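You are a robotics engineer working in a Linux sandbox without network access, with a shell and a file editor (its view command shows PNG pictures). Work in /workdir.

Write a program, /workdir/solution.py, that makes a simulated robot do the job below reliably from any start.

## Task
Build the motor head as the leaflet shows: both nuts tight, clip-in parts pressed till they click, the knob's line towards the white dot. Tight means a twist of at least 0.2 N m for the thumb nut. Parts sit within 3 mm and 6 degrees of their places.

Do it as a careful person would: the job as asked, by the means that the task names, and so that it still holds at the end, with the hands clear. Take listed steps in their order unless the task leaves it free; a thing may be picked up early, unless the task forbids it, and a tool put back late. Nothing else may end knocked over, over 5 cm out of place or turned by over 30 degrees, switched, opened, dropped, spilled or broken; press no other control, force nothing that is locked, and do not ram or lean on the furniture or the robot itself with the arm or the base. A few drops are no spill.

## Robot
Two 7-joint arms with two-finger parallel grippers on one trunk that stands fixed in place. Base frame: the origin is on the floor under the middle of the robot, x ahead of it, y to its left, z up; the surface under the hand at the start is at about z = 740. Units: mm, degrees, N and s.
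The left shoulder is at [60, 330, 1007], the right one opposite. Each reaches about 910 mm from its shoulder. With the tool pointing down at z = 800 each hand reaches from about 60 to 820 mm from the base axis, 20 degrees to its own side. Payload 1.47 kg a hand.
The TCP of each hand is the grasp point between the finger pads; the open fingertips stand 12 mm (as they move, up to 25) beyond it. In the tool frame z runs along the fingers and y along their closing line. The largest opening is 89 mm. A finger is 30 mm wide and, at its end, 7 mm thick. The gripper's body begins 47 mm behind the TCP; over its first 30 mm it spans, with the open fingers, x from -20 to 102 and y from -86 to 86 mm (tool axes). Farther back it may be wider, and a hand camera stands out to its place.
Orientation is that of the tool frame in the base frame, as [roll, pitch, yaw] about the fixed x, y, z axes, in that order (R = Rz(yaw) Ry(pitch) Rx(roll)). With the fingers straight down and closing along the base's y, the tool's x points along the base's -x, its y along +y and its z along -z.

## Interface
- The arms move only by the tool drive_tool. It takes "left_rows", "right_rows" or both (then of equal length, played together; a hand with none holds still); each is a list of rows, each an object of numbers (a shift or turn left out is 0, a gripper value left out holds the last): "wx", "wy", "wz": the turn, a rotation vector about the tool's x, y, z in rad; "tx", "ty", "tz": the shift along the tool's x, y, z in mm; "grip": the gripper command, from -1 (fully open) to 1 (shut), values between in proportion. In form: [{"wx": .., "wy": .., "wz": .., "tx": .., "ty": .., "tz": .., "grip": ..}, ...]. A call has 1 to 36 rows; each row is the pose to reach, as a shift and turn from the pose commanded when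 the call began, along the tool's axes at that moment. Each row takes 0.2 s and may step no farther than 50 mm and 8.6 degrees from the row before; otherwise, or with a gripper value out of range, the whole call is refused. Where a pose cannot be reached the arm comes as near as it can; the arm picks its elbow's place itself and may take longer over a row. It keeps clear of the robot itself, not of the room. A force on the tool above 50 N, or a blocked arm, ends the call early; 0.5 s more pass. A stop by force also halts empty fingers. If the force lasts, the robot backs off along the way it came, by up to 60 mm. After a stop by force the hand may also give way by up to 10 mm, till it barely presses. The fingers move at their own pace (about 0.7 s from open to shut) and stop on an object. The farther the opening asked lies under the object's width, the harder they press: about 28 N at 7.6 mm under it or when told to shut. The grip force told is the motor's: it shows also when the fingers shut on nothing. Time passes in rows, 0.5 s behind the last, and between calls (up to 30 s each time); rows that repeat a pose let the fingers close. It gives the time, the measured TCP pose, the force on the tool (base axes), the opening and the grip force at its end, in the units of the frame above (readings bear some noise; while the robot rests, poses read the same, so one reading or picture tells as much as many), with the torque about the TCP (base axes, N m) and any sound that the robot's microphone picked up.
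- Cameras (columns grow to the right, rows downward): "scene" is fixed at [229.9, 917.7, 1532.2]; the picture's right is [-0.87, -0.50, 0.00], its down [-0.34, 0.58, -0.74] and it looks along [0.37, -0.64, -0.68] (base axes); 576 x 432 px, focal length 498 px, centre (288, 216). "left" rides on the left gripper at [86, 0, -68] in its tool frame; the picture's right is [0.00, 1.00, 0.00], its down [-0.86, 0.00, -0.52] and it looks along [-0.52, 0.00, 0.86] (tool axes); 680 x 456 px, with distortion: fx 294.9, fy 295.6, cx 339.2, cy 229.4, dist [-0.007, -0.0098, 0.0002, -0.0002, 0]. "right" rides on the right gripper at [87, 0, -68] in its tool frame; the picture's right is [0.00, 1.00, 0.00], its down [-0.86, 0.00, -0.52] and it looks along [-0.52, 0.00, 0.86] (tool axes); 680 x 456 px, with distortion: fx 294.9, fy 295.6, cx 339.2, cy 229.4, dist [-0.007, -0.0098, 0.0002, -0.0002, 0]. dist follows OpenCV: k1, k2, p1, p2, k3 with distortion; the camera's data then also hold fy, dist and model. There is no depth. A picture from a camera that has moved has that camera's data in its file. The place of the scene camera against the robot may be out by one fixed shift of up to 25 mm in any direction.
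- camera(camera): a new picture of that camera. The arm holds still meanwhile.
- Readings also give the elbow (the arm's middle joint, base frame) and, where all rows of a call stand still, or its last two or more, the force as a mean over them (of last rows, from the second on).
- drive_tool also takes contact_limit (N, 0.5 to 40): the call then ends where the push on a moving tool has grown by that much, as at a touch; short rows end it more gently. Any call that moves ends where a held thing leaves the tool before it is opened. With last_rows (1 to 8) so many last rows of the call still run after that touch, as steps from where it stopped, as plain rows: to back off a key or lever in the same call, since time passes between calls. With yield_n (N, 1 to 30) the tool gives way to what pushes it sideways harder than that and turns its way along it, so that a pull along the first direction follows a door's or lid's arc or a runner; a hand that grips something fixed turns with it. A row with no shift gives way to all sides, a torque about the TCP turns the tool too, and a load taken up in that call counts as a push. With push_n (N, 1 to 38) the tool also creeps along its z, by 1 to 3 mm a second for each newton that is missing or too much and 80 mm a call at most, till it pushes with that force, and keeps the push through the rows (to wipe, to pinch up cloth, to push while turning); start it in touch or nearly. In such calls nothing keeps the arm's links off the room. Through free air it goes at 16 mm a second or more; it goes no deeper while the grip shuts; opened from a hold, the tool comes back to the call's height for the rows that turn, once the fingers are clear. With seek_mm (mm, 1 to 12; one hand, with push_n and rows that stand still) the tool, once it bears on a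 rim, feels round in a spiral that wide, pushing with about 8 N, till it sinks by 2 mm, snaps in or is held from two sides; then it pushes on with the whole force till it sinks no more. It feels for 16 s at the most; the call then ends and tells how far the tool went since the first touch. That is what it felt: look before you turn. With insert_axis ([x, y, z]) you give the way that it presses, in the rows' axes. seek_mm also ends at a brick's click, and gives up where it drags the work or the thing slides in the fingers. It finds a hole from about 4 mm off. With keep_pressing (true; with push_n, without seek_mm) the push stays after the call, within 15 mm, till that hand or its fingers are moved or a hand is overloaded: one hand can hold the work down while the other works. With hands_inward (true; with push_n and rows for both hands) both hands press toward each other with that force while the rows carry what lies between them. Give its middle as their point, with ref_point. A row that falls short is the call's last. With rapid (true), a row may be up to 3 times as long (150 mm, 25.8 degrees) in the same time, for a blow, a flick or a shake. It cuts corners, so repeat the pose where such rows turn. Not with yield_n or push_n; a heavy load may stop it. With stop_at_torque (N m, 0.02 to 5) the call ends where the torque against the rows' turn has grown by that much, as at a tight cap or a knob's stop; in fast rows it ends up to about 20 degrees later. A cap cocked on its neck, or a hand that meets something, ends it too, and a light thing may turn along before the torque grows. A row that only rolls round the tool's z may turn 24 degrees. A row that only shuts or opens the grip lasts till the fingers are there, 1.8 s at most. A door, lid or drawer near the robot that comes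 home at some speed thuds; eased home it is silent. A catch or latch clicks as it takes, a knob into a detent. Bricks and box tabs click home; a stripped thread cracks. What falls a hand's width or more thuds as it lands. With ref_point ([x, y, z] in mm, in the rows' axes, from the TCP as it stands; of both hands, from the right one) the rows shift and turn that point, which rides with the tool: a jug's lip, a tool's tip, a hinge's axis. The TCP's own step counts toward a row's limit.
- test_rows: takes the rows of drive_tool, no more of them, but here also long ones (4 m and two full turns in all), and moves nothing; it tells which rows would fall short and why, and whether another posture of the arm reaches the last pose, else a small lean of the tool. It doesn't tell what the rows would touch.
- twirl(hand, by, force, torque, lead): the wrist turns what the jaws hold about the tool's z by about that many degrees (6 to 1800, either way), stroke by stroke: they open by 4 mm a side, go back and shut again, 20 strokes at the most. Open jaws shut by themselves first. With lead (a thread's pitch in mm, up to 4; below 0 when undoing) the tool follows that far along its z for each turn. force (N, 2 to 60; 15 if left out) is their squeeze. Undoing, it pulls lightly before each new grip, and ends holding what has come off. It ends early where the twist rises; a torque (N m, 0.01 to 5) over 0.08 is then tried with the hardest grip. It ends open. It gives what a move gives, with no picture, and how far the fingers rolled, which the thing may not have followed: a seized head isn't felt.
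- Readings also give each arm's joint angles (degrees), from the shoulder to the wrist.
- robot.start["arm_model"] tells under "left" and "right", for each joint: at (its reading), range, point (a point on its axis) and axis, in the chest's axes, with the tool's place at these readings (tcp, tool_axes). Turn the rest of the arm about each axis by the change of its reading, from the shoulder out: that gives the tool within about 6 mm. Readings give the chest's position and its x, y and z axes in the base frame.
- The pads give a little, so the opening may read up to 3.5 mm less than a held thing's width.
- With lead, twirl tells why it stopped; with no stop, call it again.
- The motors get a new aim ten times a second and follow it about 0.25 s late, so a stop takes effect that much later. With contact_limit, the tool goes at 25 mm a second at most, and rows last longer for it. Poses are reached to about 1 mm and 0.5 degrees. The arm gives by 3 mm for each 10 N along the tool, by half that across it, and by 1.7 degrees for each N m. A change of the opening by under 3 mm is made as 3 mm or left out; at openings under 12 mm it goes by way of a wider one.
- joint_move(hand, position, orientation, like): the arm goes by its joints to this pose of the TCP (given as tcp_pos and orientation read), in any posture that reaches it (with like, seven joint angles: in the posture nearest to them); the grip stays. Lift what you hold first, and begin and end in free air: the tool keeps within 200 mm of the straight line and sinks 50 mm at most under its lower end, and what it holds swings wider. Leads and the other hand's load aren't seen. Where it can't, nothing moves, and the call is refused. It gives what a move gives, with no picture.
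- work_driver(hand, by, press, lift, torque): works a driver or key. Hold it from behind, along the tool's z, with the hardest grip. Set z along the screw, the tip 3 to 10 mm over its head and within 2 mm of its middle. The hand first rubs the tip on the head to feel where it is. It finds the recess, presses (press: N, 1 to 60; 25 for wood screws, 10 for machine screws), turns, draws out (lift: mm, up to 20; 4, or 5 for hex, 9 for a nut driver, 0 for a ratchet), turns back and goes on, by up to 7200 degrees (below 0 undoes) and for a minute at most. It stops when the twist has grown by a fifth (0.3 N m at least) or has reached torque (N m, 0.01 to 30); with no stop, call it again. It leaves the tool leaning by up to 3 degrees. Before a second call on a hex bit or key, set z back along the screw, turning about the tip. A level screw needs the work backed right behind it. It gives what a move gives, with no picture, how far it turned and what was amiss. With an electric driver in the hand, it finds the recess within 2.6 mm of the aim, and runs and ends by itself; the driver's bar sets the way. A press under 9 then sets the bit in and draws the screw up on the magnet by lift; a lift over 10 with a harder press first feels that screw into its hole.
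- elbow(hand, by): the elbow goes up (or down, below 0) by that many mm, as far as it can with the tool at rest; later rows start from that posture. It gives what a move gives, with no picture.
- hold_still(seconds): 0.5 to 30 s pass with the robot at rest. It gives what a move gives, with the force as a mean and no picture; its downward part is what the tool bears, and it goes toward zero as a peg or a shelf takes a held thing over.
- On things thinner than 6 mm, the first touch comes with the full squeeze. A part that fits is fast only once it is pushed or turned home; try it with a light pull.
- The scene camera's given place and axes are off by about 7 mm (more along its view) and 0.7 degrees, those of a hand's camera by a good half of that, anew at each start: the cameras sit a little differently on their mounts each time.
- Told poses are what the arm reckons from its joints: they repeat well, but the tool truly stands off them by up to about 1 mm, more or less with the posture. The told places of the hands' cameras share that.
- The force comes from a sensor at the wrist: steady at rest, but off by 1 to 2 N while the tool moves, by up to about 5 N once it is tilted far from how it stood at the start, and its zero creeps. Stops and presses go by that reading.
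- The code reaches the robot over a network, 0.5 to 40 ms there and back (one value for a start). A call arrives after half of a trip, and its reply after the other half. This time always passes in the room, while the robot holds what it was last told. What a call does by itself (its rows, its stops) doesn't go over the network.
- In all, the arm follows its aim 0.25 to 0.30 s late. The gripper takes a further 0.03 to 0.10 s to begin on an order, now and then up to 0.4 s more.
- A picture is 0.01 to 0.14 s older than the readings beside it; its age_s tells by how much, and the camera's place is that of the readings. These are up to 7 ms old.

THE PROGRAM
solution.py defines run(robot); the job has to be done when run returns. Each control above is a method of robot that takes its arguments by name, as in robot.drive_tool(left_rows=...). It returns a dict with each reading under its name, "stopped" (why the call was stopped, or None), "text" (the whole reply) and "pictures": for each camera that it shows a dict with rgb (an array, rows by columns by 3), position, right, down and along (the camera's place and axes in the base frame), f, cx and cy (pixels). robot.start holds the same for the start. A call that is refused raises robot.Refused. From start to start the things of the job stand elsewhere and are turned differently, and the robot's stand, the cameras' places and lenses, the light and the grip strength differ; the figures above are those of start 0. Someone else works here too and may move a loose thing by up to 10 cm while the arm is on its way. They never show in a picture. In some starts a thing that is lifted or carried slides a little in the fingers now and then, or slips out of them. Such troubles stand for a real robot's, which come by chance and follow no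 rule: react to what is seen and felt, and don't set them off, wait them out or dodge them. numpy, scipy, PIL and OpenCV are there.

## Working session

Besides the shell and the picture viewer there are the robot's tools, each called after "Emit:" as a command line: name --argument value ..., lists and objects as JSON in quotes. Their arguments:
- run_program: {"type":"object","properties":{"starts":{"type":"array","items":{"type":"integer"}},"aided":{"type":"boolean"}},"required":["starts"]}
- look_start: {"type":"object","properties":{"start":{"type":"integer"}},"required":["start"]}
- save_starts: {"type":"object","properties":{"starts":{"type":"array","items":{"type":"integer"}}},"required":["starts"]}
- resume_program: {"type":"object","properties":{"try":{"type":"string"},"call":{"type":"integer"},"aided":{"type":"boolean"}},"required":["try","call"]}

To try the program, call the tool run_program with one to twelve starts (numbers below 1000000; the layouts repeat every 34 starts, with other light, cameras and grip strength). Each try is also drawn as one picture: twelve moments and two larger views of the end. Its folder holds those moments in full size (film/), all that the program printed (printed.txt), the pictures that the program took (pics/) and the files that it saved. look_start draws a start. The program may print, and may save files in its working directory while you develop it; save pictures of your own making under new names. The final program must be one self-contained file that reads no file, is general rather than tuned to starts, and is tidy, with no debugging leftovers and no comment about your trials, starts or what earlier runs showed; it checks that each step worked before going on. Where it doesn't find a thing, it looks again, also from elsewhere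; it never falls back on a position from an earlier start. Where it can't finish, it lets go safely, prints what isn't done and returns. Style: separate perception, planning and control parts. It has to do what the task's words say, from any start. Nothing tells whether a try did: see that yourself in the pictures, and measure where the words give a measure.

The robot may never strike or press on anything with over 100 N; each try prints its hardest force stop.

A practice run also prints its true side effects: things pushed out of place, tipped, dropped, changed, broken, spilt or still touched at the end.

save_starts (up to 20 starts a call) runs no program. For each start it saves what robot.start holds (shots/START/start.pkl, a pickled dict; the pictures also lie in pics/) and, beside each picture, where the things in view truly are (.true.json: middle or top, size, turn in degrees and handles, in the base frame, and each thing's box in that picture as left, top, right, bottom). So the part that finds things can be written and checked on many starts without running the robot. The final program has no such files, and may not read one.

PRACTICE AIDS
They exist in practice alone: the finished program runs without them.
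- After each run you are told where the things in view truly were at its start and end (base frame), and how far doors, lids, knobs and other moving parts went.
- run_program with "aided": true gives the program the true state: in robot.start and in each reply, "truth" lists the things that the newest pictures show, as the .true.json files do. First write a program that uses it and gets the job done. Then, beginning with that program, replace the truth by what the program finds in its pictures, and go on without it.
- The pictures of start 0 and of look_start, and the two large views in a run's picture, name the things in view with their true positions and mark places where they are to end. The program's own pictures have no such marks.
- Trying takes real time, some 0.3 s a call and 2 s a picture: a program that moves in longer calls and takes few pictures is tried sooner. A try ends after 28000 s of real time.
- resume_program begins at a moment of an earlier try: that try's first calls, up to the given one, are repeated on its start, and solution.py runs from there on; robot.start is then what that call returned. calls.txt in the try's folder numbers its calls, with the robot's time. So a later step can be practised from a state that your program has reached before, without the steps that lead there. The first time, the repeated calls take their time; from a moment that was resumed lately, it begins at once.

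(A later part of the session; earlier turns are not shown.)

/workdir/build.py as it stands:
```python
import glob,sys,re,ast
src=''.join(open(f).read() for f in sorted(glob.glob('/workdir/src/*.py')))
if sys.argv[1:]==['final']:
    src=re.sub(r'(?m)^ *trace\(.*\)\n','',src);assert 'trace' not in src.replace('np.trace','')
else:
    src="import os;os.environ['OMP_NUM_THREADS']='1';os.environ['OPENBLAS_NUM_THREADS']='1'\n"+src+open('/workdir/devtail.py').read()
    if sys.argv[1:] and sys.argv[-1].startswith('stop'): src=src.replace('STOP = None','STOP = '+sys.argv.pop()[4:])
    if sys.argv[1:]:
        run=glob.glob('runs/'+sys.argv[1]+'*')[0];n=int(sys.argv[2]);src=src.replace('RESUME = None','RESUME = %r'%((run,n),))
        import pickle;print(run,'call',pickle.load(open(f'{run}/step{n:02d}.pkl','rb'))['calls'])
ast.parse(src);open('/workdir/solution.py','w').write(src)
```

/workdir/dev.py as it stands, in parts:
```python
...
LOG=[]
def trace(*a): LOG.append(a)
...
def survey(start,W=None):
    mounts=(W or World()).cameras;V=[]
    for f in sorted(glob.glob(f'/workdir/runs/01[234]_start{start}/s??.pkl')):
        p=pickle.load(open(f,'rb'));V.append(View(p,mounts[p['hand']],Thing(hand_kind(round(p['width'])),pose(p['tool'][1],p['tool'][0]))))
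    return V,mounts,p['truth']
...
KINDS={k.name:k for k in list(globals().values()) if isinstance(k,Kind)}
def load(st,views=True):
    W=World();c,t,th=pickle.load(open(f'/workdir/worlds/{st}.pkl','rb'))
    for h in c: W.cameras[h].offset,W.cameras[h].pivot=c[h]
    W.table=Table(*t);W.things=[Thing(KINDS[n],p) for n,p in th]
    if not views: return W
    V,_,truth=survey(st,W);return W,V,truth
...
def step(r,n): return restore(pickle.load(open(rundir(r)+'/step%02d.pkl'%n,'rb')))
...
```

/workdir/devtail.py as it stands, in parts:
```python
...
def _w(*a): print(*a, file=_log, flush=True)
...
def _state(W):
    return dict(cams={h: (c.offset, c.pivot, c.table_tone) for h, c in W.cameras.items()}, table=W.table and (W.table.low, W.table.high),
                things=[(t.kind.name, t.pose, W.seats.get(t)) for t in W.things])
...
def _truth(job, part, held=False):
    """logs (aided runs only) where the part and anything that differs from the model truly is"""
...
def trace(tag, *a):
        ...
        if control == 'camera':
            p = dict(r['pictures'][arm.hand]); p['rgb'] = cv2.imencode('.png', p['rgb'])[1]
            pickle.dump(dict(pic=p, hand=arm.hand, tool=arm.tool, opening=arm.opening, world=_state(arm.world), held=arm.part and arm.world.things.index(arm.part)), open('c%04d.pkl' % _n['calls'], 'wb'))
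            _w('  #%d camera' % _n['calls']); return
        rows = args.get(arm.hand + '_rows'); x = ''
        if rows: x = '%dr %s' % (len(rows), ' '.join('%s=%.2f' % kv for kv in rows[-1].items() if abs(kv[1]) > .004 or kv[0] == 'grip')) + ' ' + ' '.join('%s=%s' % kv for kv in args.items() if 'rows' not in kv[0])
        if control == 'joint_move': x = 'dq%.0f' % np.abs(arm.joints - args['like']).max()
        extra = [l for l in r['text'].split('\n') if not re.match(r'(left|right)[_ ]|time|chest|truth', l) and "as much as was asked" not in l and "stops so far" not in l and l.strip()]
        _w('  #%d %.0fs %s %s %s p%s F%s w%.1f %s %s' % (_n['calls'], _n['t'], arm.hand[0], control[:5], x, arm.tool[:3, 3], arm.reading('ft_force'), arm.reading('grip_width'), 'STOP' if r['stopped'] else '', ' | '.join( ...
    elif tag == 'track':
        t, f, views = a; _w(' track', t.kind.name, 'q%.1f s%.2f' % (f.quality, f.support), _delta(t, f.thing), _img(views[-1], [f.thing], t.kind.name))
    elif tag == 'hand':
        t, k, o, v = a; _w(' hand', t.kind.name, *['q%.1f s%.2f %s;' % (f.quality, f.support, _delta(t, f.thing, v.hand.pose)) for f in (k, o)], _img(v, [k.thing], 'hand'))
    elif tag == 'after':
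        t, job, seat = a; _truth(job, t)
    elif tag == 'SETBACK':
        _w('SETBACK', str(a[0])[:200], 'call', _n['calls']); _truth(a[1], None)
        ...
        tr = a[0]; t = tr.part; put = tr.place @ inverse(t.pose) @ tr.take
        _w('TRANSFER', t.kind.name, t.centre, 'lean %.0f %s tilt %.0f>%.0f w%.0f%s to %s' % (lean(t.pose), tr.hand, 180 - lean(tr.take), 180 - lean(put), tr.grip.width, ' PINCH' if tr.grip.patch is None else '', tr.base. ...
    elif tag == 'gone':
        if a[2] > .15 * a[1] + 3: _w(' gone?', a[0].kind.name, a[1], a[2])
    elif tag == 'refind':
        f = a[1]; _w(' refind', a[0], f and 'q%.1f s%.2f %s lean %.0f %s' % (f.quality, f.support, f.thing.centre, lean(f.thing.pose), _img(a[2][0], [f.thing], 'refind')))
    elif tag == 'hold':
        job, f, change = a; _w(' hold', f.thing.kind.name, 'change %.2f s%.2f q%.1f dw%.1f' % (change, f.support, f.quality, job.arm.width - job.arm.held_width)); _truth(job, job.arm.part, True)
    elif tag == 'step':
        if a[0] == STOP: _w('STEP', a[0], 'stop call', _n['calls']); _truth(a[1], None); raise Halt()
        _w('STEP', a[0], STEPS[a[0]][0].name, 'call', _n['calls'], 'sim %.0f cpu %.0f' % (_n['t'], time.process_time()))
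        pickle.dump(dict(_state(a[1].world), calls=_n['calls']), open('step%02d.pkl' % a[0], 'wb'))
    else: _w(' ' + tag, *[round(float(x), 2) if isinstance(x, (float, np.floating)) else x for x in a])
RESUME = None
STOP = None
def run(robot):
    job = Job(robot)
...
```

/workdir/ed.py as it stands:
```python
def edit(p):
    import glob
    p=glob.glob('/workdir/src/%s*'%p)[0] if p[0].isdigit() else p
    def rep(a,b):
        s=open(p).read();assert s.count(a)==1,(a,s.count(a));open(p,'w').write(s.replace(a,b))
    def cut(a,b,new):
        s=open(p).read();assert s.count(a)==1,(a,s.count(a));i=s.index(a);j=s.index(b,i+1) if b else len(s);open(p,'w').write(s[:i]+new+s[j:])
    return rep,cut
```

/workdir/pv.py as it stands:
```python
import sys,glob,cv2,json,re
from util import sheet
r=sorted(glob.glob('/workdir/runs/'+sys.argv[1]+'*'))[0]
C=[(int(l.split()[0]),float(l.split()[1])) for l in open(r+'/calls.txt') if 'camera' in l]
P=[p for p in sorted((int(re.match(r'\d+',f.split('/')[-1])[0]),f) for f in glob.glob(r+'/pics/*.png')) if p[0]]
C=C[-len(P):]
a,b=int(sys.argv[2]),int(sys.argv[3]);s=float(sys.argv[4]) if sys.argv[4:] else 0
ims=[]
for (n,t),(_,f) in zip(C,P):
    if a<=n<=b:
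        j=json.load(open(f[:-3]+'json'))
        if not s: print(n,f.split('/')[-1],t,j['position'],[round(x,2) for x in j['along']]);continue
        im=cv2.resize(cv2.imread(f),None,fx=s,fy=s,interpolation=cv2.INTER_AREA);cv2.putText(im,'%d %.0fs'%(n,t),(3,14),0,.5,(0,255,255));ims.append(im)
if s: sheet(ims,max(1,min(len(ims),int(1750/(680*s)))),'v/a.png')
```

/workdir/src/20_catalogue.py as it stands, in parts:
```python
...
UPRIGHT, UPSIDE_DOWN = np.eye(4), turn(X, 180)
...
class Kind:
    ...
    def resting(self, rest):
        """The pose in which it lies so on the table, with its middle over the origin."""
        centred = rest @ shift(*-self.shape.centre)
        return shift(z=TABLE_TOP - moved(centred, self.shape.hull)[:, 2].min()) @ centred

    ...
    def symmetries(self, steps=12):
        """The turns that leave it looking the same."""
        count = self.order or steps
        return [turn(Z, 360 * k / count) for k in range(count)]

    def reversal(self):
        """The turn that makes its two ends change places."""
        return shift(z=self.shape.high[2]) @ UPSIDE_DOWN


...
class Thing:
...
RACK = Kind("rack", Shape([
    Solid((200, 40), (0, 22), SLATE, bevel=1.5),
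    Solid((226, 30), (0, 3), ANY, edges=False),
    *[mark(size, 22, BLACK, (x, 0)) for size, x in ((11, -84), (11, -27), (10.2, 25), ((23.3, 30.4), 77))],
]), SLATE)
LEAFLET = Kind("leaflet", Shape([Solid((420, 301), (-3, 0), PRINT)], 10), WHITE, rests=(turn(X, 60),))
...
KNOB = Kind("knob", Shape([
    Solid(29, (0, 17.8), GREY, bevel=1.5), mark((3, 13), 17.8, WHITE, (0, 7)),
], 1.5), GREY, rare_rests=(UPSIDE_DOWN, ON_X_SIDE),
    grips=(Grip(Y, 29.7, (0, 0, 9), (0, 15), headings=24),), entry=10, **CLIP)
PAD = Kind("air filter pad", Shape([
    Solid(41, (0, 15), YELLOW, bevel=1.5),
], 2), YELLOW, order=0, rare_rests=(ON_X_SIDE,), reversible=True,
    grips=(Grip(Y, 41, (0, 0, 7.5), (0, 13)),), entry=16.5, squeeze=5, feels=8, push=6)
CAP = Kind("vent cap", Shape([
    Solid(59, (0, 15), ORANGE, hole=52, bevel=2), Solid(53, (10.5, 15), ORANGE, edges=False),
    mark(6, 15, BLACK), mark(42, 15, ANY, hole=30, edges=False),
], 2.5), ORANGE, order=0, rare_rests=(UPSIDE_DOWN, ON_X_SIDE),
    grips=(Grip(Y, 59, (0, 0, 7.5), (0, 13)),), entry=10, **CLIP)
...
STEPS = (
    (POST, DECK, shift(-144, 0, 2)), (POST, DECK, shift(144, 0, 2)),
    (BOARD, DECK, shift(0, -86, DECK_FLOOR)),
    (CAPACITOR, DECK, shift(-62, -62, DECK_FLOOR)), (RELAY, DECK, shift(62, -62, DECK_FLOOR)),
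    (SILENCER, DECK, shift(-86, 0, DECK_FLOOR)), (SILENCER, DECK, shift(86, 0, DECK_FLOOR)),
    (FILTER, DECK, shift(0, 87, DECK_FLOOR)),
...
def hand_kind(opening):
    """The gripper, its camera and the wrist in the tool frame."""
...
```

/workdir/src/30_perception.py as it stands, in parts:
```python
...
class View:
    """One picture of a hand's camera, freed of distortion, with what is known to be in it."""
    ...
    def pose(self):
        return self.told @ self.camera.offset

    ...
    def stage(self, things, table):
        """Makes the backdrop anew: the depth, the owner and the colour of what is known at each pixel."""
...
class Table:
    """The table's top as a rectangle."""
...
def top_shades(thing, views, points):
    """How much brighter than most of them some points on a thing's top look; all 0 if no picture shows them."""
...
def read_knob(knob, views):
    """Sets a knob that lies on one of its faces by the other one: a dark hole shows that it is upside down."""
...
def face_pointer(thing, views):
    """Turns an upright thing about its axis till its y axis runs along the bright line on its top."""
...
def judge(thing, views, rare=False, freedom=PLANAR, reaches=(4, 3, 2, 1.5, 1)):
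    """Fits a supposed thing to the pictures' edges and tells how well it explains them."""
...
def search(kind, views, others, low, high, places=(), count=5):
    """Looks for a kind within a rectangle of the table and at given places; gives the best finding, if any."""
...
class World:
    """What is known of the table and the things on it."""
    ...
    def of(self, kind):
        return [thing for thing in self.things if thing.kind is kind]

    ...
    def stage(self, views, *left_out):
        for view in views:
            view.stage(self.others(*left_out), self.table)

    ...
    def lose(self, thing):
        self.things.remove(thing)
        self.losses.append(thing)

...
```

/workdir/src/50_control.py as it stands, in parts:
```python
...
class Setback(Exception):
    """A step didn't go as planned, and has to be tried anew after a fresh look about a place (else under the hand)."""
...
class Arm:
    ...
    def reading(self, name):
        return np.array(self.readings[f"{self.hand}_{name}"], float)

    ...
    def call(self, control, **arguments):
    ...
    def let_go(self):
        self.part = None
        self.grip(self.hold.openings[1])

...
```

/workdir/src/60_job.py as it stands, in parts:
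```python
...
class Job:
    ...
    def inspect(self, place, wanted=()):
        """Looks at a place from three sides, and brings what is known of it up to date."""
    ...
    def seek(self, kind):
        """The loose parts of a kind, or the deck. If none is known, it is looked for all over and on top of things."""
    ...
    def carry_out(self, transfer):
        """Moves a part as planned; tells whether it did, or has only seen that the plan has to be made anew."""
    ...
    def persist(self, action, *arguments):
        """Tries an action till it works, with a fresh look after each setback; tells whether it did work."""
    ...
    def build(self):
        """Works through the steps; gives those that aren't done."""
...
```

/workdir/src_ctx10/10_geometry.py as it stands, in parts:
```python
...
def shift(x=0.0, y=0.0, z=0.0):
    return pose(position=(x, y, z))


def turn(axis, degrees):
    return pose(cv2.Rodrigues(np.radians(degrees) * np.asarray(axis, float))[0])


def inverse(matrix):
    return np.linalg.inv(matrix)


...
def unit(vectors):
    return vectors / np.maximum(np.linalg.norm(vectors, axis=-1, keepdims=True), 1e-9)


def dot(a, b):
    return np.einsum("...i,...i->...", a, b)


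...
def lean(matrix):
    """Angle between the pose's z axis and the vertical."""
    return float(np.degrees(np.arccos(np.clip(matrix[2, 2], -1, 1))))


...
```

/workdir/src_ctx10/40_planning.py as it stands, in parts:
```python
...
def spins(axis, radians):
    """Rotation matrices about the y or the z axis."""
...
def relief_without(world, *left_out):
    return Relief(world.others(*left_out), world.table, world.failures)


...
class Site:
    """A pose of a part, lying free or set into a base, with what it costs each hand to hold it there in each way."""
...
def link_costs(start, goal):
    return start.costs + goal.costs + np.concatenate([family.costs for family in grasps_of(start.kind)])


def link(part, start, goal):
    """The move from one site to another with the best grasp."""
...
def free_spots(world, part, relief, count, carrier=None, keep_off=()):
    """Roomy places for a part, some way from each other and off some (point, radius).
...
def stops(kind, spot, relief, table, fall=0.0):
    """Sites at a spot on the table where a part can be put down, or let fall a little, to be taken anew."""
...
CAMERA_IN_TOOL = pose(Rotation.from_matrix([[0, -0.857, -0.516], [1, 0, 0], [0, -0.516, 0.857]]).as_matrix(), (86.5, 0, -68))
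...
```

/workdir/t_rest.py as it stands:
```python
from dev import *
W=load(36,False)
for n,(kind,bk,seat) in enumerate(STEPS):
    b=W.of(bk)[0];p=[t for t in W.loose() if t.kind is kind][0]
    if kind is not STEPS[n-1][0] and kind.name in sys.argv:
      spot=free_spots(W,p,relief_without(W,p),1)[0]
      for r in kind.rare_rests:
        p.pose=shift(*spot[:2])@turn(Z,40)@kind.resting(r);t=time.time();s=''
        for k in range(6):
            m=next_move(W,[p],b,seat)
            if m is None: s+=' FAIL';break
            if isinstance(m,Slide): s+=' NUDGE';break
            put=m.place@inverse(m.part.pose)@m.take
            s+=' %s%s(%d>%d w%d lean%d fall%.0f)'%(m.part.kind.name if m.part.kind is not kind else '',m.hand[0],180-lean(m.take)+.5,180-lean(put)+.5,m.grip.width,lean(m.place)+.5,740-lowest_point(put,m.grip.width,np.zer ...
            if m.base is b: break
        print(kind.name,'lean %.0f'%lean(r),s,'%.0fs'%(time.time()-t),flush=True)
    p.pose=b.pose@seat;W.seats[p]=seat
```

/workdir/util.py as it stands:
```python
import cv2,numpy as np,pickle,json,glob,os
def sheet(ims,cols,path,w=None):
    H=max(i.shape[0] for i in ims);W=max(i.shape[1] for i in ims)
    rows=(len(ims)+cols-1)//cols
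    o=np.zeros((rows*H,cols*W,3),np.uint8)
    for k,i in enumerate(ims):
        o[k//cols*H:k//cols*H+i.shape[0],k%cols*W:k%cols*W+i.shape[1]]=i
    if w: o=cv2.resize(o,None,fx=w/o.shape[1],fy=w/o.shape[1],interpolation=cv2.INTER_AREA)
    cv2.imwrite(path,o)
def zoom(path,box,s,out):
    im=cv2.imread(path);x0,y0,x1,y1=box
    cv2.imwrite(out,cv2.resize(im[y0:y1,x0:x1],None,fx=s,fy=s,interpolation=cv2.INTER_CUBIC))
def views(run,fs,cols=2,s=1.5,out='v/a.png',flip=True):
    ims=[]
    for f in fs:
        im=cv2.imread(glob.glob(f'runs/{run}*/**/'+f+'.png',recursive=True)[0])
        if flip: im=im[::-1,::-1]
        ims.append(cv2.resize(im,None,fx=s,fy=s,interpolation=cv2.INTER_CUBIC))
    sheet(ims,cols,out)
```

```bash
cd /workdir && ./py - <<'E'
from ed import edit
rep,cut=edit('50')
rep("self.held_width - 4)","self.held_width - 2)")
rep,cut=edit('30')
cut('''def read_knob(knob, views):''','''def face_pointer(''','''def read_knob(knob, views):
    """Corrects the pose of a knob by the face that is up: one has the shaft's dark hole, the other the line."""
    upright = Thing(KNOB, knob.pose @ KNOB.reversal() if lean(knob.pose) > 90 else knob.pose)
    rings = np.array([1, 7, 9, 11])[:, None, None] * spins("z", np.radians(np.arange(0, 360, 30.0)))[..., 1]
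    middle = top_shades(upright, views, rings)[0].mean()
    trace("knob", middle)
    if middle < -0.25:
        knob.pose = upright.pose @ KNOB.reversal()
    elif middle:
        face_pointer(upright, views)
        knob.pose = upright.pose


''')
E
cat > t_knob.py <<'E'
from dev import *
import json,re
# upright knobs: dev pictures
vals=[]
for r in sorted(glob.glob('runs/03[45]*'))[:12]:
    out=[]
    for f in sorted(glob.glob(r+'/c*.pkl')):
        d=pickle.load(open(f,'rb'));W=World();s=d['world']
        if not s['table']: continue
        for h,c in s['cams'].items(): W.cameras[h].offset,W.cameras[h].pivot,W.cameras[h].table_tone=c
        W.table=Table(*s['table']);W.things=[Thing(KINDS[n],p) for n,p,_ in s['things']]
        k=W.of(KNOB)
        if not k: continue
        k=k[0];p=d['pic']
        l=k.centre-p['position']
        if np.linalg.norm(l)>420 or dot(unit(l),np.array(p['along']))<.8: continue
        p['rgb']=cv2.imdecode(p['rgb'],1);v=View(p,W.cameras[d['hand']],Thing(hand_kind(d['opening']),d['tool']))
        W.stage([v],k);LOG.clear();judge(Thing(KNOB,k.pose),[v])
        out+=['%.2f@%d'%(a[1],np.linalg.norm(l)) for a in LOG if a[0]=='knob' and a[1]]
    print(r,' '.join(out))
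# upside-down: run 88
r='runs/036_start88';W=World()
def view(f):
    p=json.load(open(f[:-3]+'json'));p['rgb']=cv2.imread(f)[...,::-1];h=f.split('_')[-1][:-4]
    cam=pose(Rotation.from_matrix(np.stack([p['right'],p['down'],p['along']],1)).as_matrix(),p['position'])
    return View(p,W.cameras[h],Thing(hand_kind(89),cam@inverse(CAMERA_IN_TOOL)))
P=sorted((int(re.match(r'\d+',f.split('/')[-1])[0]),f) for f in glob.glob(r+'/pics/*.png'));P=[p for p in P if p[0]]
W.survey([view(f) for _,f in P[:13]]);P=dict(P)
W.things=[t for t in W.things if t.kind in (LEAFLET,RACK,CAP,PAD)]
for ns in ((988,990,992),(994,),(996,),(1025,1027),(1029,),(1031,),(1054,1056,1058),(1064,),(1068,)):
    V=[view(P[n]) for n in ns];W.stage(V);LOG.clear()
    if len(ns)>1: f=search(KNOB,V,[],*(np.array([[450,400],[650,560]]) if ns[0]<1000 else np.array([[450,-60],[560,40]])))
    else: f=judge(f.thing,V)
    print(ns,f.thing.centre,lean(f.thing.pose),'q%.1f s%.2f'%(f.quality,f.support),[round(a[1],2) for a in LOG if a[0]=='knob'][:6])
E
./py t_knob.py; timeout 500 ./py t_rest.py "speed board" knob "vent cap" "thumb nut" "pilot lens" rocker handle "cord post" "air filter pad" "motor mount" silencer "exhaust filter" capacitor
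```

```text
runs/034_start92 0.10@372 0.09@313 0.10@369 0.10@389 0.24@267 0.18@152 0.01@121 0.02@121 0.09@148 0.09@260 0.15@262 0.24@261 0.09@142 0.06@151 0.12@121 0.13@121 0.09@148 0.10@216 0.08@201
runs/034_start93 0.36@383 0.46@319 0.19@401 0.14@407 0.28@267 0.15@152 0.12@121 0.10@121 0.09@148 0.02@135 0.02@134 0.19@318 -0.00@120 0.01@106
runs/034_start95 0.37@339 0.36@413 0.21@270 0.27@409 0.10@266 0.01@151 0.02@121 0.02@121 0.12@148 0.12@291 0.07@241 0.25@254
runs/034_start97 0.20@319 0.22@201 0.06@224 0.11@355 0.14@337 0.09@338 0.09@285 0.09@403 0.11@301 0.13@259 0.04@142 0.10@412 0.11@265 0.17@151 0.24@121 0.22@121 0.19@152 0.19@189 0.25@189 0.02@123 0.01@109
runs/034_start98 0.03@313 -0.01@195 0.22@314 0.23@344 0.07@378 0.04@350 0.05@343 0.12@380 0.09@385 0.25@266 0.30@153 0.31@121 0.31@121 0.23@147 0.07@135 0.03@133 0.13@216 0.10@201
runs/034_start99 0.48@350 0.57@246 0.27@300 0.47@380 0.33@359 0.34@278
runs/035_start73 0.13@275 0.04@204 0.06@294 0.09@209 0.25@382 0.32@290 0.29@409 0.18@315 0.23@357 0.08@334 0.06@311 0.06@372 0.12@389 0.12@332 0.08@307 0.06@298 0.07@266 0.03@152 0.10@121 0.09@121 0.06@147 0.26@188 0.31@188 -0.00@123 -0.00@122 0.18@217 0.13@202
runs/035_start76 0.06@391 0.04@301 0.03@411 0.07@393 0.00@277 0.09@265 0.04@153 0.10@121 0.10@121 0.06@148 0.21@188 0.23@187 0.02@259 -0.00@122 -0.00@108
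runs/035_start79 0.31@314 0.27@244 0.06@270 0.10@200 0.21@308 0.17@217 0.14@409 0.20@396 0.20@267 0.21@152 0.30@122 0.30@122 0.19@152 0.32@171 0.33@170 -0.00@120 0.02@105
runs/035_start84 0.06@356 0.01@308 0.21@329 0.12@255 0.09@407 0.20@391 0.32@320 0.25@233 0.23@414 0.31@267 0.14@152 0.01@121 0.01@121 0.03@152 0.07@188 0.06@188 0.09@216 0.04@201
runs/035_start86 0.12@386 0.10@378 0.01@311 0.08@374 0.17@399 0.25@368 0.24@390 0.07@384 0.03@315 0.00@228 0.07@267 0.02@152 0.08@121 0.07@121 0.04@150 0.08@139 0.08@137 0.00@120 0.00@106
runs/035_start87 0.01@147 0.11@366 0.45@257 0.53@149 0.13@303 0.06@228 0.28@305 0.29@320 0.12@354 0.03@130 0.13@290 0.04@220 0.17@283 0.02@180 0.23@254 0.24@128 0.19@377 0.06@377 0.38@318 0.51@233 0.23@267 0.13@152 0.06@122 0.05@122 0.07@148 0.09@217 0.10@202
(988, 990, 992) [594.47 467.77 748.9 ] 179.9999979086902 q4.9 s0.90 [np.float64(-0.84), np.float64(-0.84)]
(994,) [594.43 467.51 748.9 ] 179.99999758516347 q4.7 s0.90 [np.float64(-0.89)]
(996,) [594.08 467.51 748.9 ] 179.99999716835316 q4.6 s0.78 [np.float64(-0.88)]
(1025, 1027) [504.45 -10.92 748.9 ] 179.9999979086902 q4.6 s0.95 [np.float64(-0.87), np.float64(-0.87)]
(1029,) [504.79 -10.48 748.9 ] 179.99999758516347 q4.6 s0.90 [np.float64(-0.82)]
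(1031,) [504.96 -10.76 748.9 ] 179.99999743867906 q4.3 s0.81 [np.float64(-0.83)]
(1054, 1056, 1058) [508.48 -15.28 748.9 ] 179.99999914622634 q4.7 s0.92 [np.float64(-0.85), np.float64(-0.85)]
(1064,) [508.87 -15.4  748.9 ] 179.99999829245272 q4.7 s0.90 [np.float64(-0.82)]
(1068,) [508.81 -14.75 748.9 ] 179.99999774112726 q5.0 s0.77 [np.float64(-0.83)]
cord post lean 180  l(45>30 w15 lean105 fall-4) l(15>10 w25 lean80 fall-3) l(35>45 w25 lean0 fall-25) 78s
cord post lean 105  l(14>25 w25 lean80 fall-3) l(50>30 w25 lean0 fall-28) 18s
speed board lean 95  l(5>5 w60 lean95 fall-7) l(5>5 w60 lean95 fall-6) l(20>75 w60 lean0 fall26) l(15>15 w68 lean0 fall-28) 195s
capacitor lean 180  l(60>30 w22 lean90 fall-2) l(30>60 w22 lean0 fall-28) 14s
silencer lean 90  l(15>75 w56 lean0 fall-25) l(15>15 w22 lean0 fall-62) 9s
silencer lean 90  r(30>60 w22 lean0 fall-29) l(15>15 w22 lean0 fall-62) 2s
exhaust filter lean 90  l(15>75 w20 lean0 fall-31) l(0>0 w20 lean0 fall-58) 3s
exhaust filter lean 90  l(15>75 w64 lean0 fall-19) l(15>15 w20 lean0 fall-57) 14s
motor mount lean 90  r(0>90 w42 lean0 fall-70) 1s
thumb nut lean 180  r(60>30 w27 lean90 fall2) r(0>0 w27 lean90 fall-3) r(60>30 w27 lean0 fall-2) l(0>0 w27 lean0 fall-142) 79s
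thumb nut lean 90  l(0>0 w27 lean90 fall-3) l(60>30 w27 lean0 fall-2) l(0>0 w27 lean0 fall-142) 35s
Still running in the background as job /tmp/bash_jobs.1000/5a2e72d9f697 (pid 8943).
```

```bash
cd /workdir && ./py - <<'E'
from ed import edit
rep,cut=edit('30')
rep("middle < -0.25","middle < -0.4")
rep,cut=edit('/workdir/devtail.py')
rep("F%s w%.1f %s %s' % (","F%s w%.1f g%.1f %s %s' % (")
rep("arm.reading('grip_width'), 'STOP'","arm.reading('grip_width'), arm.reading('grip_force'), 'STOP'")
rep("""    elif tag == 'step':
""","""        if _n.get('step') in DROP:
            DROP.remove(_n['step']); arm = job.arm; part = arm.part; _w('DROP', part.kind.name)
            job.world.lose(part); arm.let_go(); arm.call('hold_still', seconds=1); raise Setback('test drop')
    elif tag == 'knob': pass
    elif tag == 'step':
        _n['step'] = a[0]
""")
rep("""open('step%02d.pkl' % a[0], 'wb'))
""","""open('step%02d.pkl' % a[0], 'wb'))
        if a[0] in FLIP:
            a[1].persist(_flip, a[1], STEPS[a[0]][0], STEPS[a[0]][0].rare_rests[FLIP[a[0]]]); _w('FLIPPED call', _n['calls'])
            pickle.dump(dict(_state(a[1].world), calls=_n['calls']), open('step%02d.pkl' % (a[0] + 50), 'wb'))
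""")
rep("RESUME = None\n","""def _flip(job, kind, rest):
    W = job.world
    for _ in range(5):
        part = job.seek(kind)[0]
        if any(dot((rest @ s)[2, :3], part.pose[2, :3]) > .97 for s in kind.symmetries(24)): break
        relief = relief_without(W, part); start = Site(kind, part.pose, relief)
        for spot in free_spots(W, part, relief, 3):
            goals = [Site(kind, shift(*spot[:2]) @ turn(Z, a) @ kind.resting(rest), relief, fall=10) for a in range(0, 360, 360 if kind.order == 0 and rest is UPSIDE_DOWN else 60)]
            c = [link_costs(start, g).min() for g in goals]
            if not np.isfinite(c).any():
                mids = list(stops(kind, spot, relief, W.table, 4))
                c = [link_costs(start, m).min() + min(link_costs(m, g).min() for g in goals) for m in mids]
                if not np.isfinite(c).any():
                    on = [min(link_costs(m, g).min() for g in goals) for m in mids]
                    c = [link_costs(start, m).min() + min(link_costs(m, o).min() + x for o, x in zip(mids, on)) for m in mids]
                goals = mids
            if np.isfinite(c).any(): break
        else: _w('NOFLIP'); break
        job.carry_out(link(part, start, goals[np.argmin(c)]))
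    if part in W.things: W.lose(part)
    job.inspect(part.centre); _truth(job, (W.of(kind) or [None])[-1])
FLIP = {}
DROP = []
RESUME = None
""")
rep,cut=edit('/workdir/build.py')
rep("    if sys.argv[1:] and sys.argv[-1].startswith('stop')","""    while sys.argv[1:] and sys.argv[-1][:4] in ('FLIP','DROP'):
        x=sys.argv.pop();src=re.sub(r'(?m)^%s = .*$'%x[:4],x,src)
    if sys.argv[1:] and sys.argv[-1].startswith('stop')""")
E
cat /tmp/bash_jobs.1000/5a2e72d9f697/stdout | tail -8; for s in 73 76 79 84 86 87; do grep -h "STEP 12\|^END" runs/035_start$s/log.txt | tr '\n' ' '; echo; done; ./py build.py 035_start79 12 'FLIP={12:0,14:0,15:0,16:0,17:0,18:0,19:0}' 'DROP=[13]'
```

```text
silencer lean 90  l(15>75 w56 lean0 fall-25) l(15>15 w22 lean0 fall-62) 9s
silencer lean 90  r(30>60 w22 lean0 fall-29) l(15>15 w22 lean0 fall-62) 2s
exhaust filter lean 90  l(15>75 w20 lean0 fall-31) l(0>0 w20 lean0 fall-58) 3s
exhaust filter lean 90  l(15>75 w64 lean0 fall-19) l(15>15 w20 lean0 fall-57) 14s
motor mount lean 90  r(0>90 w42 lean0 fall-70) 1s
thumb nut lean 180  r(60>30 w27 lean90 fall2) r(0>0 w27 lean90 fall-3) r(60>30 w27 lean0 fall-2) l(0>0 w27 lean0 fall-142) 79s
thumb nut lean 90  l(0>0 w27 lean90 fall-3) l(60>30 w27 lean0 fall-2) l(0>0 w27 lean0 fall-142) 35s
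pilot lens lean 180  l(60>30 w14 lean90 fall9) l(0>90 w14 lean0 fall-93) 47s
STEP 12 thumb nut call 899 sim 1903 cpu 282 END sim 2838 cpu 337 
STEP 12 thumb nut call 730 sim 1572 cpu 234 END sim 2395 cpu 282 
STEP 12 thumb nut call 528 sim 1110 cpu 168 END sim 1994 cpu 216 
STEP 12 thumb nut call 817 sim 1756 cpu 247 END sim 2797 cpu 372 
STEP 12 thumb nut call 889 sim 1899 cpu 262 END sim 2785 cpu 325 
STEP 12 thumb nut call 904 sim 1982 cpu 391 END sim 3038 cpu 501 
runs/035_start79 call 528
```

Emit:
resume_program --try "035_start79" --call 528 --aided true

```text
start 79: the program ran to its end; ended at 8193 s after 2298 calls; force stops 0; side effects: none; picture: runs/040_start79/film.png
truly, at the start (base frame, mm): head deck middle [606.0, 130.0, 818.0], turned -90.0 degrees; motor gasket middle [698.0, -269.0, 745.0], turned -96.0 degrees; built motor middle [700.0, -125.0, 796.0], turned -82.0 degrees; motor mount middle [689.0, -398.0, 747.0], turned 127.0 degrees; exhaust filter middle [817.0, -233.0, 770.0], turned 52.0 degrees; head cover middle [681.0, 542.0, 814.0], turned -11.0 degrees; air filter pad middle [423.0, 282.0, 747.0], turned 58.0 degrees; silencer block middle [563.0, -241.0, 773.0], turned -157.0 degrees; silencer block middle [597.0, -371.0, 773.0], turned -94.0 degrees; cord post middle [509.0, 361.0, 749.0], turned 157.0 degrees; cord post middle [735.0, 351.0, 749.0], turned 20.0 degrees; speed board middle [579.0, -119.0, 748.0], turned -159.0 degrees; round capacitor middle [394.0, -165.0, 751.0], turned 26.0 degrees; square relay middle [520.0, -132.0, 755.0], turned -90.0 degrees; thumb nut middle [410.0, 446.0, 749.0], turned 32.0 degrees; thumb nut middle [470.0, -92.0, 749.0], turned 143.0 degrees
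truly, at the end (base frame, mm): head deck middle [756.0, 396.0, 818.0], turned -81.0 degrees; head cover middle [756.0, 396.0, 822.0], turned -80.0 degrees; air filter pad middle [423.0, 282.0, 747.0], turned 58.0 degrees; cord post middle [780.0, 254.0, 765.0], turned -141.0 degrees; thumb nut middle [504.0, 672.0, 749.0], turned 0.0 degrees; thumb nut middle [806.0, 467.0, 889.0], turned -94.0 degrees; red rocker middle [430.0, 53.0, 760.0], turned -90.0 degrees; pilot lens middle [396.0, -64.0, 747.0], turned -44.0 degrees; speed knob middle [403.0, 356.0, 749.0], turned -64.0 degrees; air grille middle [438.0, 521.0, 747.0], turned 35.0 degrees; clip-in handle middle [460.0, -211.0, 753.0], turned -89.0 degrees
Setback: the nut didn't come tight.
Setback: the thumb nut slipped out of the fingers.
Setback: the thumb nut slipped out of the fingers.
Setback: the thumb nut slipped out of the fingers.
Setback: the thumb nut slipped out of the fingers.
Setback: the cover isn't where it was.
Setback: the thumb nut slipped out of the fingers.
Setback: the thumb nut slipped out of the fingers.
Setback: the thumb nut slipped out of the fingers.
Setback: the thumb nut slipped out of the fingers.
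Setback: the thumb nut slipped out of the fingers.
Setback: the thumb nut didn't come to lie as planned.
Setback: the thumb nut didn't come to lie as planned.
Setback: the thumb nut didn't come to lie as planned.
Setback: the thumb nut didn't come to lie as planned.
Setback: the thumb nut didn't come to lie as planned.
Setback: the thumb nut didn't come to lie as planned.
Setback: the thumb nut didn't come to lie as planned.
Setback: the thumb nut didn't come to lie as planned.
Setback: the thumb nut didn't come to lie as planned.
Setback: the thumb nut didn't come to lie as planned.
Setback: the thumb nut didn't come to lie as planned.
Setback: the thumb nut didn't come to lie as planned.
left 7
```

```bash
cd /workdir; grep -vE "^  #|^ gone|^ find|^ known" runs/040_start79/log.txt | cut -c1-200 | head -150
```

```text
STEP 12 thumb nut call 529 sim 1111 cpu 2
TRANSFER thumb nut [469.04 -92.06 749.  ] lean 0 right tilt 60>30 w27 to table [487.21 -30.5  753.5 ]
 track thumb nut q5.7 s0.93 d[0.65 0.23 0.  ] r[0.   0.   0.01] i001_thumb_nut
 track thumb nut q5.8 s0.81 d[ 0.3  -0.45  0.  ] r[0.   0.   0.01] i002_thumb_nut
 set down 0.57
 track cover q4.0 s0.75 d[ 0.13  1.48 -0.  ] r[ 0.    0.   -0.15] i003_cover
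 track handle q4.0 s0.78 d[-0.41  0.89  0.  ] r[0.   0.   0.19] i004_handle
 track thumb nut q4.6 s0.82 d[0.42 0.49 0.  ] r[-0.   -0.    2.66] i005_thumb_nut
 track rocker q4.6 s0.86 d[0.3  0.65 0.  ] r[ 0.    0.   -0.18] i006_rocker
 track pilot lens q4.7 s0.73 d[ 1.03 -0.05  0.  ] r[-0.    0.   -1.03] i007_pilot_lens
 refind thumb nut q4.2 s0.82 [495.37 -34.42 753.5 ] lean 90 i008_refind
TRANSFER thumb nut [495.42 -34.51 753.5 ] lean 90 right tilt 30>60 w27 to table [495. -35. 758.]
 track thumb nut q4.5 s0.82 d[ 0.36 -1.41  0.  ] r[-0.   -0.   -4.31] i009_thumb_nut
 track thumb nut q4.2 s0.79 d[0.12 0.05 0.  ] r[-0.   -0.    1.37] i010_thumb_nut
 set down 6.45
 track cover q3.8 s0.76 d[-0.51 -0.56  0.  ] r[0.   0.   0.08] i011_cover
 track handle q4.0 s0.66 d[ 0.64 -1.53  0.  ] r[0.   0.   0.14] i012_handle
 track thumb nut q4.8 s0.82 d[-0.44 -1.07  0.  ] r[ 0.  0. -0.] i013_thumb_nut
 track rocker q4.8 s0.92 d[-0.18 -1.08  0.  ] r[ 0.    0.   -0.12] i014_rocker
 track pilot lens q5.3 s0.91 d[ 0.03 -0.87  0.  ] r[-0.   -0.   -0.81] i015_pilot_lens
 refind thumb nut q5.0 s0.79 [494.1  -36.2  743.35] lean 5 i016_refind
TRANSFER thumb nut [494.1  -36.2  743.35] lean 5 right tilt 55>30 w27 to table [502.79 -39.5  753.5 ]
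 track thumb nut q5.3 s0.93 d[-0.1   1.63  0.  ] r[-0.    0.    0.16] i017_thumb_nut
 track thumb nut q5.0 s0.78 d[ 0.48 -1.33  0.  ] r[ 0.   0.  -0.2] i018_thumb_nut
 set down 2.52
 track cover q4.1 s0.79 d[0.32 1.17 0.  ] r[0.   0.   0.02] i019_cover
 track handle q4.6 s0.72 d[-0.97  0.83  0.  ] r[ 0.    0.   -0.28] i020_handle
 track air filter pad q5.6 s0.72 d[-0.67  0.98  0.  ] r[ 0.  0. -0.] i021_air_filter_pad
 track thumb nut q3.7 s0.72 d[0.26 2.04 0.  ] r[-0.   -0.    0.01] i022_thumb_nut
 track rocker q4.7 s0.90 d[0.1  0.52 0.  ] r[0.   0.   0.54] i023_rocker
 track pilot lens q5.1 s0.90 d[0.17 0.77 0.  ] r[-0.   -0.   -0.18] i024_pilot_lens
 refind thumb nut q4.2 s0.86 [489.2  -29.37 753.5 ] lean 90 i025_refind
TRANSFER thumb nut [489.2  -29.37 753.5 ] lean 90 right tilt 30>60 w27 to table [495. -35. 758.]
 track thumb nut q4.6 s0.88 d[ 0.73 -1.43  0.  ] r[ 0.    0.   -3.07] i026_thumb_nut
 track thumb nut q4.5 s0.86 d[0.15 0.57 0.  ] r[0. 0. 0.] i027_thumb_nut
 set down 6.32
 track cover q3.7 s0.75 d[-0.47 -0.55  0.  ] r[0.   0.   0.06] i028_cover
 track handle q4.0 s0.66 d[ 0.87 -0.49  0.  ] r[ 0.   -0.    0.36] i029_handle
 track thumb nut q5.0 s0.82 d[ 0.18 -1.44  0.  ] r[0. 0. 0.] i030_thumb_nut
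 track rocker q4.7 s0.90 d[-0.08 -0.16  0.  ] r[ 0.    0.   -0.41] i031_rocker
 track pilot lens q5.1 s0.84 d[-0.07 -0.63  0.  ] r[-0.   -0.    0.87] i032_pilot_lens
 refind thumb nut q5.1 s0.80 [495.29 -37.1  743.43] lean 9 i033_refind
 track cover q3.7 s0.70 d[-0.13 -0.45 -0.  ] r[0.   0.   0.13] i034_cover
 track handle q3.9 s0.69 d[-0.11 -0.13  0.  ] r[ 0.    0.   -0.13] i035_handle
 track air filter pad q5.3 s0.75 d[ 0.06 -1.62  0.  ] r[0. 0. 0.] i036_air_filter_pad
 track rocker q4.8 s0.93 d[-0.32 -0.62  0.  ] r[0.   0.   0.02] i037_rocker
 track pilot lens q5.2 s0.86 d[ 0.05 -0.11  0.  ] r[-0.  -0.  -0.8] i038_pilot_lens
 refind thumb nut q5.1 s0.79 [495.66 -37.98 746.  ] lean 24 i039_refind
 TRUE thumb nut [495. -36. 749.] in deck [ 166. -111.    0.] yaw 158.0 tilt 180.0 model off [ 0.3 -1.7 -4.1]
FLIPPED call 645
TRANSFER thumb nut [495.32 -37.72 744.92] lean 16 left tilt 16>0 w27 to cover
 track thumb nut q4.5 s0.70 d[ 0.42 -0.48  0.  ] r[-0.   -0.   -0.19] i040_thumb_nut
 track thumb nut q4.8 s0.64 d[0.37 0.29 0.  ] r[ 0.    0.   -0.23] i041_thumb_nut
 track cover q3.1 s0.82 d[ 0.53  0.54 -0.  ] r[0.   0.   0.09] i042_cover
 hand thumb nut q1.1 s0.43 d[-0.11 -0.2  -0.11] r[ 0.01 -1.65  0.  ]; q1.8 s0.73 d[ 0.12 -0.56  0.12] r[ -0.   -12.01  -0.  ]; i043_hand
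 hold thumb nut change 0.24 s0.43 q1.1 dw0.0
 HELD thumb nut true-model in tool [-0.7  0.3 -4.2] tilt 164/0 yaw -132.0/165.8
 track cover q3.1 s0.77 d[ 0.01  0.34 -0.  ] r[0.   0.   0.09] i044_cover
 hand thumb nut q0.8 s0.38 d[-0.06 -0.14 -0.06] r[ 0.01 -1.87  0.  ]; q1.4 s0.62 d[ 0.2 -0.4  0.2] r[ 0.01 -9.5   0.  ]; i045_hand
 hold thumb nut change 0.15 s0.38 q0.8 dw0.0
 HELD thumb nut true-model in tool [-0.2  0.3 -4.7] tilt 164/0 yaw -132.0/165.7
 peck thumb nut aim [0. 0.] at [-0.45  0.19  6.13] gap 0.0
 lowered thumb nut 5.73
SETBACK the nut didn't come tight call 675
 DIFF thumb nut [667. 191. 889.] in deck [-61.  61. 140.] yaw -13.0 tilt 180.0 model off [-1.   1.9  5.7]
 track cover q4.1 s0.94 d[ 0.24 -1.    0.  ] r[ 0.    0.   -0.12] i046_cover
 track handle q2.3 s0.83 d[-0.43  0.98  0.  ] r[ 0.   -0.   -0.46] i047_handle
 track vent cap q5.4 s0.89 d[-0.71 -0.29  0.  ] r[0. 0. 0.] i048_vent_cap
 track air filter pad q6.5 s0.93 d[0.1  0.27 0.  ] r[ 0.  0. -0.] i049_air_filter_pad
 track thumb nut q4.2 s0.89 d[-0.55  0.57  0.  ] r[ 0.  0. -0.] i050_thumb_nut
 track knob q4.6 s0.89 d[-0.79 -0.63  0.  ] r[ 0.    0.   -1.52] i051_knob
 track rocker q4.3 s0.90 d[-0.07  0.37  0.  ] r[ 0.    0.   -0.12] i052_rocker
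 track pilot lens q4.9 s0.90 d[-0.12  1.11  0.  ] r[-0.   -0.   -4.36] i053_pilot_lens
 track thumb nut q3.3 s0.46 d[ 0.57 -1.73  0.  ] r[-0.   -0.   -0.07] i054_thumb_nut
 refind thumb nut q5.3 s0.69 [665.54 189.23 884.71] lean 33 i055_refind
TRANSFER thumb nut [665.54 189.23 884.71] lean 33 left tilt 3>30 w27 to table [615. 400. 740.]
 track thumb nut q5.4 s0.54 d[ 0.24 -0.29  0.  ] r[ 0.   0.  -0.1] i056_thumb_nut
 track thumb nut q5.5 s0.58 d[-0.18  0.26  0.  ] r[-0. -0.  1.] i057_thumb_nut
SETBACK the thumb nut slipped out of the fingers call 698
 DIFF deck [627. 171. 818.] in deck [0. 0. 0.] yaw 0.0 tilt 0.0 model off [-19.4 -40.8  -0. ]
 DIFF motor [627. 171. 814.] in deck [ 0.   0.  17.8] yaw 1.0 tilt 0.0 model off [-19.3 -40.4   0.2]
 DIFF motor mount [627. 171. 864.] in deck [  0.    0.  116.5] yaw -96.0 tilt 0.0 model off [-19.3 -41.2  -0. ]
 DIFF exhaust filter [713. 182. 779.] in deck [-0.4 86.7  9. ] yaw 0.0 tilt 0.0 model off [-18.4 -50.9  -1. ]
 DIFF cover [628. 171. 822.] in deck [0.1 1.  7.8] yaw 1.0 tilt 0.0 model off [-21.9 -41.6   0.2]
 DIFF silencer [616. 256. 781.] in deck [-85.7  -0.6   8. ] yaw -180.0 tilt 0.0 model off [ -9.3 -39.9  -0. ]
 DIFF cord post [646.  28. 765.] in deck [144.2   1.4   2.5] yaw -60.0 tilt 0.0 model off [-36.7 -41.8  -0.5]
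 DIFF capacitor [558. 224. 771.] in deck [-61. -62.   8.] yaw -150.0 tilt 0.0 model off [-13.1 -32.6  -0. ]
 DIFF thumb nut [680. 239. 889.] in deck [-61.   60.9 140. ] yaw -13.0 tilt 180.0 model off [-270.9  207.7 -140. ]
 track cover q0.7 s0.16 d[-1.16  0.37 -0.  ] r[0.   0.   0.04] i058_cover
 track cover q3.5 s0.70 d[-2.52 -0.49  0.  ] r[0.   0.   0.08] i059_cover
 track handle q1.7 s0.81 d[ 0.67 -0.14  0.  ] r[ 0.   -0.    0.15] i060_handle
 track vent cap q5.7 s0.90 d[0.96 0.54 0.  ] r[0. 0. 0.] i061_vent_cap
 track air filter pad q6.5 s0.88 d[0.8  0.66 0.  ] r[ 0.  0. -0.] i062_air_filter_pad
 track thumb nut q5.2 s0.94 d[0.62 0.27 0.  ] r[ 0.  0. -0.] i063_thumb_nut
 track knob q4.4 s0.84 d[0.52 0.95 0.  ] r[0.   0.   1.26] i064_knob
 track rocker q4.0 s0.89 d[0.26 0.51 0.  ] r[0.   0.   0.13] i065_rocker
 track pilot lens q4.3 s0.90 d[0.28 0.17 0.  ] r[ 0. -0.  3.] i066_pilot_lens
 refind thumb nut q5.1 s0.70 [679.98 239.56 890.48] lean 167 i067_refind
 refind thumb nut q5.0 s0.64 [679.53 237.48 884.7 ] lean 29 i068_refind
 plan thumb nut 63.42
TRANSFER thumb nut [679.98 239.56 890.48] lean 167 left tilt 87>15 w27 to table [510.5    7.79 753.5 ]
 track thumb nut q3.2 s0.68 d[-0.18  0.38  0.  ] r[ 0.   0.  -0.2] i069_thumb_nut
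 track thumb nut q3.4 s0.65 d[-0.37  0.53  0.  ] r[ 0.    0.   -4.47] i070_thumb_nut
SETBACK the thumb nut slipped out of the fingers call 720
 DIFF deck [644. 196. 818.] in deck [0. 0. 0.] yaw 0.0 tilt 0.0 model off [-14.5 -24.8  -0. ]
 DIFF motor [645. 196. 814.] in deck [ 0.1  1.  17.8] yaw 1.0 tilt 0.0 model off [-15.4 -24.4   0.2]
 DIFF motor mount [646. 196. 864.] in deck [  0.3   2.  116.5] yaw -95.0 tilt 0.0 model off [-16.5 -25.1  -0. ]
 DIFF exhaust filter [730. 208. 778.] in deck [ 0.1 86.8  8. ] yaw 0.0 tilt 0.0 model off [-13.5 -35.5  -0. ]
 DIFF cover [645. 195. 822.] in deck [1.1 0.9 7.8] yaw 1.0 tilt 0.0 model off [-17.1 -24.6   0.2]
 DIFF silencer [633. 281. 781.] in deck [-85.7   0.9   8. ] yaw -180.0 tilt 0.0 model off [ -4.8 -23.8  -0. ]
 DIFF cord post [665.  53. 765.] in deck [144.5   0.9   2.5] yaw -60.0 tilt 0.0 model off [-33.4 -25.8  -0.5]
 DIFF thumb nut [696. 265. 889.] in deck [-61.1  61.1 140. ] yaw -13.0 tilt 180.0 model off [-286.3  182.  -140. ]
 track cover q0.6 s0.09 d[ 0.44 -0.5   0.  ] r[ 0.  0. -0.] i071_cover
 track cover q3.3 s0.70 d[0.25 1.31 0.  ] r[0.   0.   0.07] i072_cover
 track vent cap q4.6 s0.89 d[-0.51 -0.37  0.  ] r[ 0.  0. -0.] i073_vent_cap
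 track air filter pad q6.5 s0.91 d[-0.67 -0.71  0.  ] r[0. 0. 0.] i074_air_filter_pad
 track thumb nut q5.8 s0.96 d[-0.71 -0.64  0.  ] r[ 0.  0. -0.] i075_thumb_nut
 track knob q4.4 s0.84 d[-0.4  -1.11  0.  ] r[0.  0.  0.1] i076_knob
 track rocker q4.4 s0.86 d[-0.23 -0.68  0.  ] r[0.   0.   0.32] i077_rocker
 refind thumb nut q5.4 s0.71 [694.72 265.   883.45] lean 39 i078_refind
 refind thumb nut q5.3 s0.73 [694.34 262.23 889.46] lean 143 i079_refind
TRANSFER thumb nut [694.72 265.   883.45] lean 39 left tilt 6>45 w27 to table [600. 460. 740.]
 track thumb nut q4.5 s0.60 d[ 0.36 -1.08  0.  ] r[ 0.   -0.    0.26] i080_thumb_nut
 track thumb nut q4.8 s0.64 d[-0.38  0.9   0.  ] r[ 0.  -0.   3.6] i081_thumb_nut
SETBACK the thumb nut slipped out of the fingers call 741
 DIFF deck [660. 215. 818.] in deck [0. 0. 0.] yaw 0.0 tilt 0.0 model off [-13.9 -19.3  -0. ]
 DIFF motor [660. 215. 814.] in deck [ 0.   0.  17.8] yaw 2.0 tilt 0.0 model off [-13.8 -18.9   0.2]
 DIFF motor mount [660. 215. 864.] in deck [  0.    0.  116.5] yaw -96.0 tilt 0.0 model off [-13.9 -19.6  -0. ]
 DIFF exhaust filter [746. 228. 778.] in deck [-0.9 87.   8. ] yaw 0.0 tilt 0.0 model off [-13. -29.  -0.]
 DIFF cover [660. 215. 822.] in deck [0.  0.  7.8] yaw 1.0 tilt 0.0 model off [-15.4 -20.1   0.2]
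 DIFF silencer [648. 300. 781.] in deck [-85.8  -0.1   8. ] yaw -180.0 tilt 0.0 model off [ -5.2 -18.3  -0. ]
 DIFF cord post [639. 357. 765.] in deck [-143.5   -1.     2.5] yaw -151.0 tilt 0.0 model off [  1.6 -17.4  -0.5]
 DIFF cord post [681.  72. 765.] in deck [144.5   0.9   2.5] yaw -60.0 tilt 0.0 model off [-29.4 -20.2  -0.5]
 DIFF thumb nut [712. 284. 889.] in deck [-61.1  61.1 140. ] yaw -12.0 tilt 180.0 model off [-303.   162.4 -140. ]
 track cover q4.0 s0.92 d[15.79 18.95 -0.  ] r[0.   0.   6.44] i082_cover
 track vent cap q5.9 s0.90 d[-0.02 -0.15  0.  ] r[ 0.  0. -0.] i083_vent_cap
 track air filter pad q6.5 s0.85 d[-0.   -0.06  0.  ] r[0. 0. 0.] i084_air_filter_pad
 track thumb nut q5.6 s0.95 d[0.23 0.14 0.  ] r[0. 0. 0.] i085_thumb_nut
 track knob q4.5 s0.88 d[0.09 0.22 0.  ] r[ 0.    0.   -0.55] i086_knob
 track rocker q3.9 s0.88 d[0.11 0.47 0.  ] r[ 0.    0.   -0.51] i087_rocker
 track pilot lens q4.3 s0.89 d[ 0.09 -0.38  0.  ] r[-0.   -0.   -0.78] i088_pilot_lens
 refind thumb nut q5.6 s0.77 [710.39 283.86 884.33] lean 29 i089_refind
 refind thumb nut q5.5 s0.78 [710.44 283.94 884.5 ] lean 29 i090_refind
TRANSFER thumb nut [710.39 283.86 884.33] lean 29 left tilt 2>30 w27 to table [600. 475. 740.]
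 track thumb nut q4.7 s0.51 d[ 0.18 -0.36  0.  ] r[ 0.    0.   -1.34] i091_thumb_nut
 track thumb nut q4.8 s0.52 d[ 0.08 -0.36  0.  ] r[ 0.  -0.  -0.6] i092_thumb_nut
SETBACK the thumb nut slipped out of the fingers call 762
 DIFF deck [670. 230. 818.] in deck [0. 0. 0.] yaw 0.0 tilt 0.0 model off [ -8.2 -15.2  -0. ]
 DIFF motor [669. 229. 814.] in deck [ 0.9 -1.1 17.8] yaw 2.0 tilt 0.0 model off [ -7.2 -13.7   0.2]
 DIFF motor mount [669. 229. 864.] in deck [  0.9  -1.1 116.5] yaw -96.0 tilt 0.0 model off [ -7.2 -14.5  -0. ]
```

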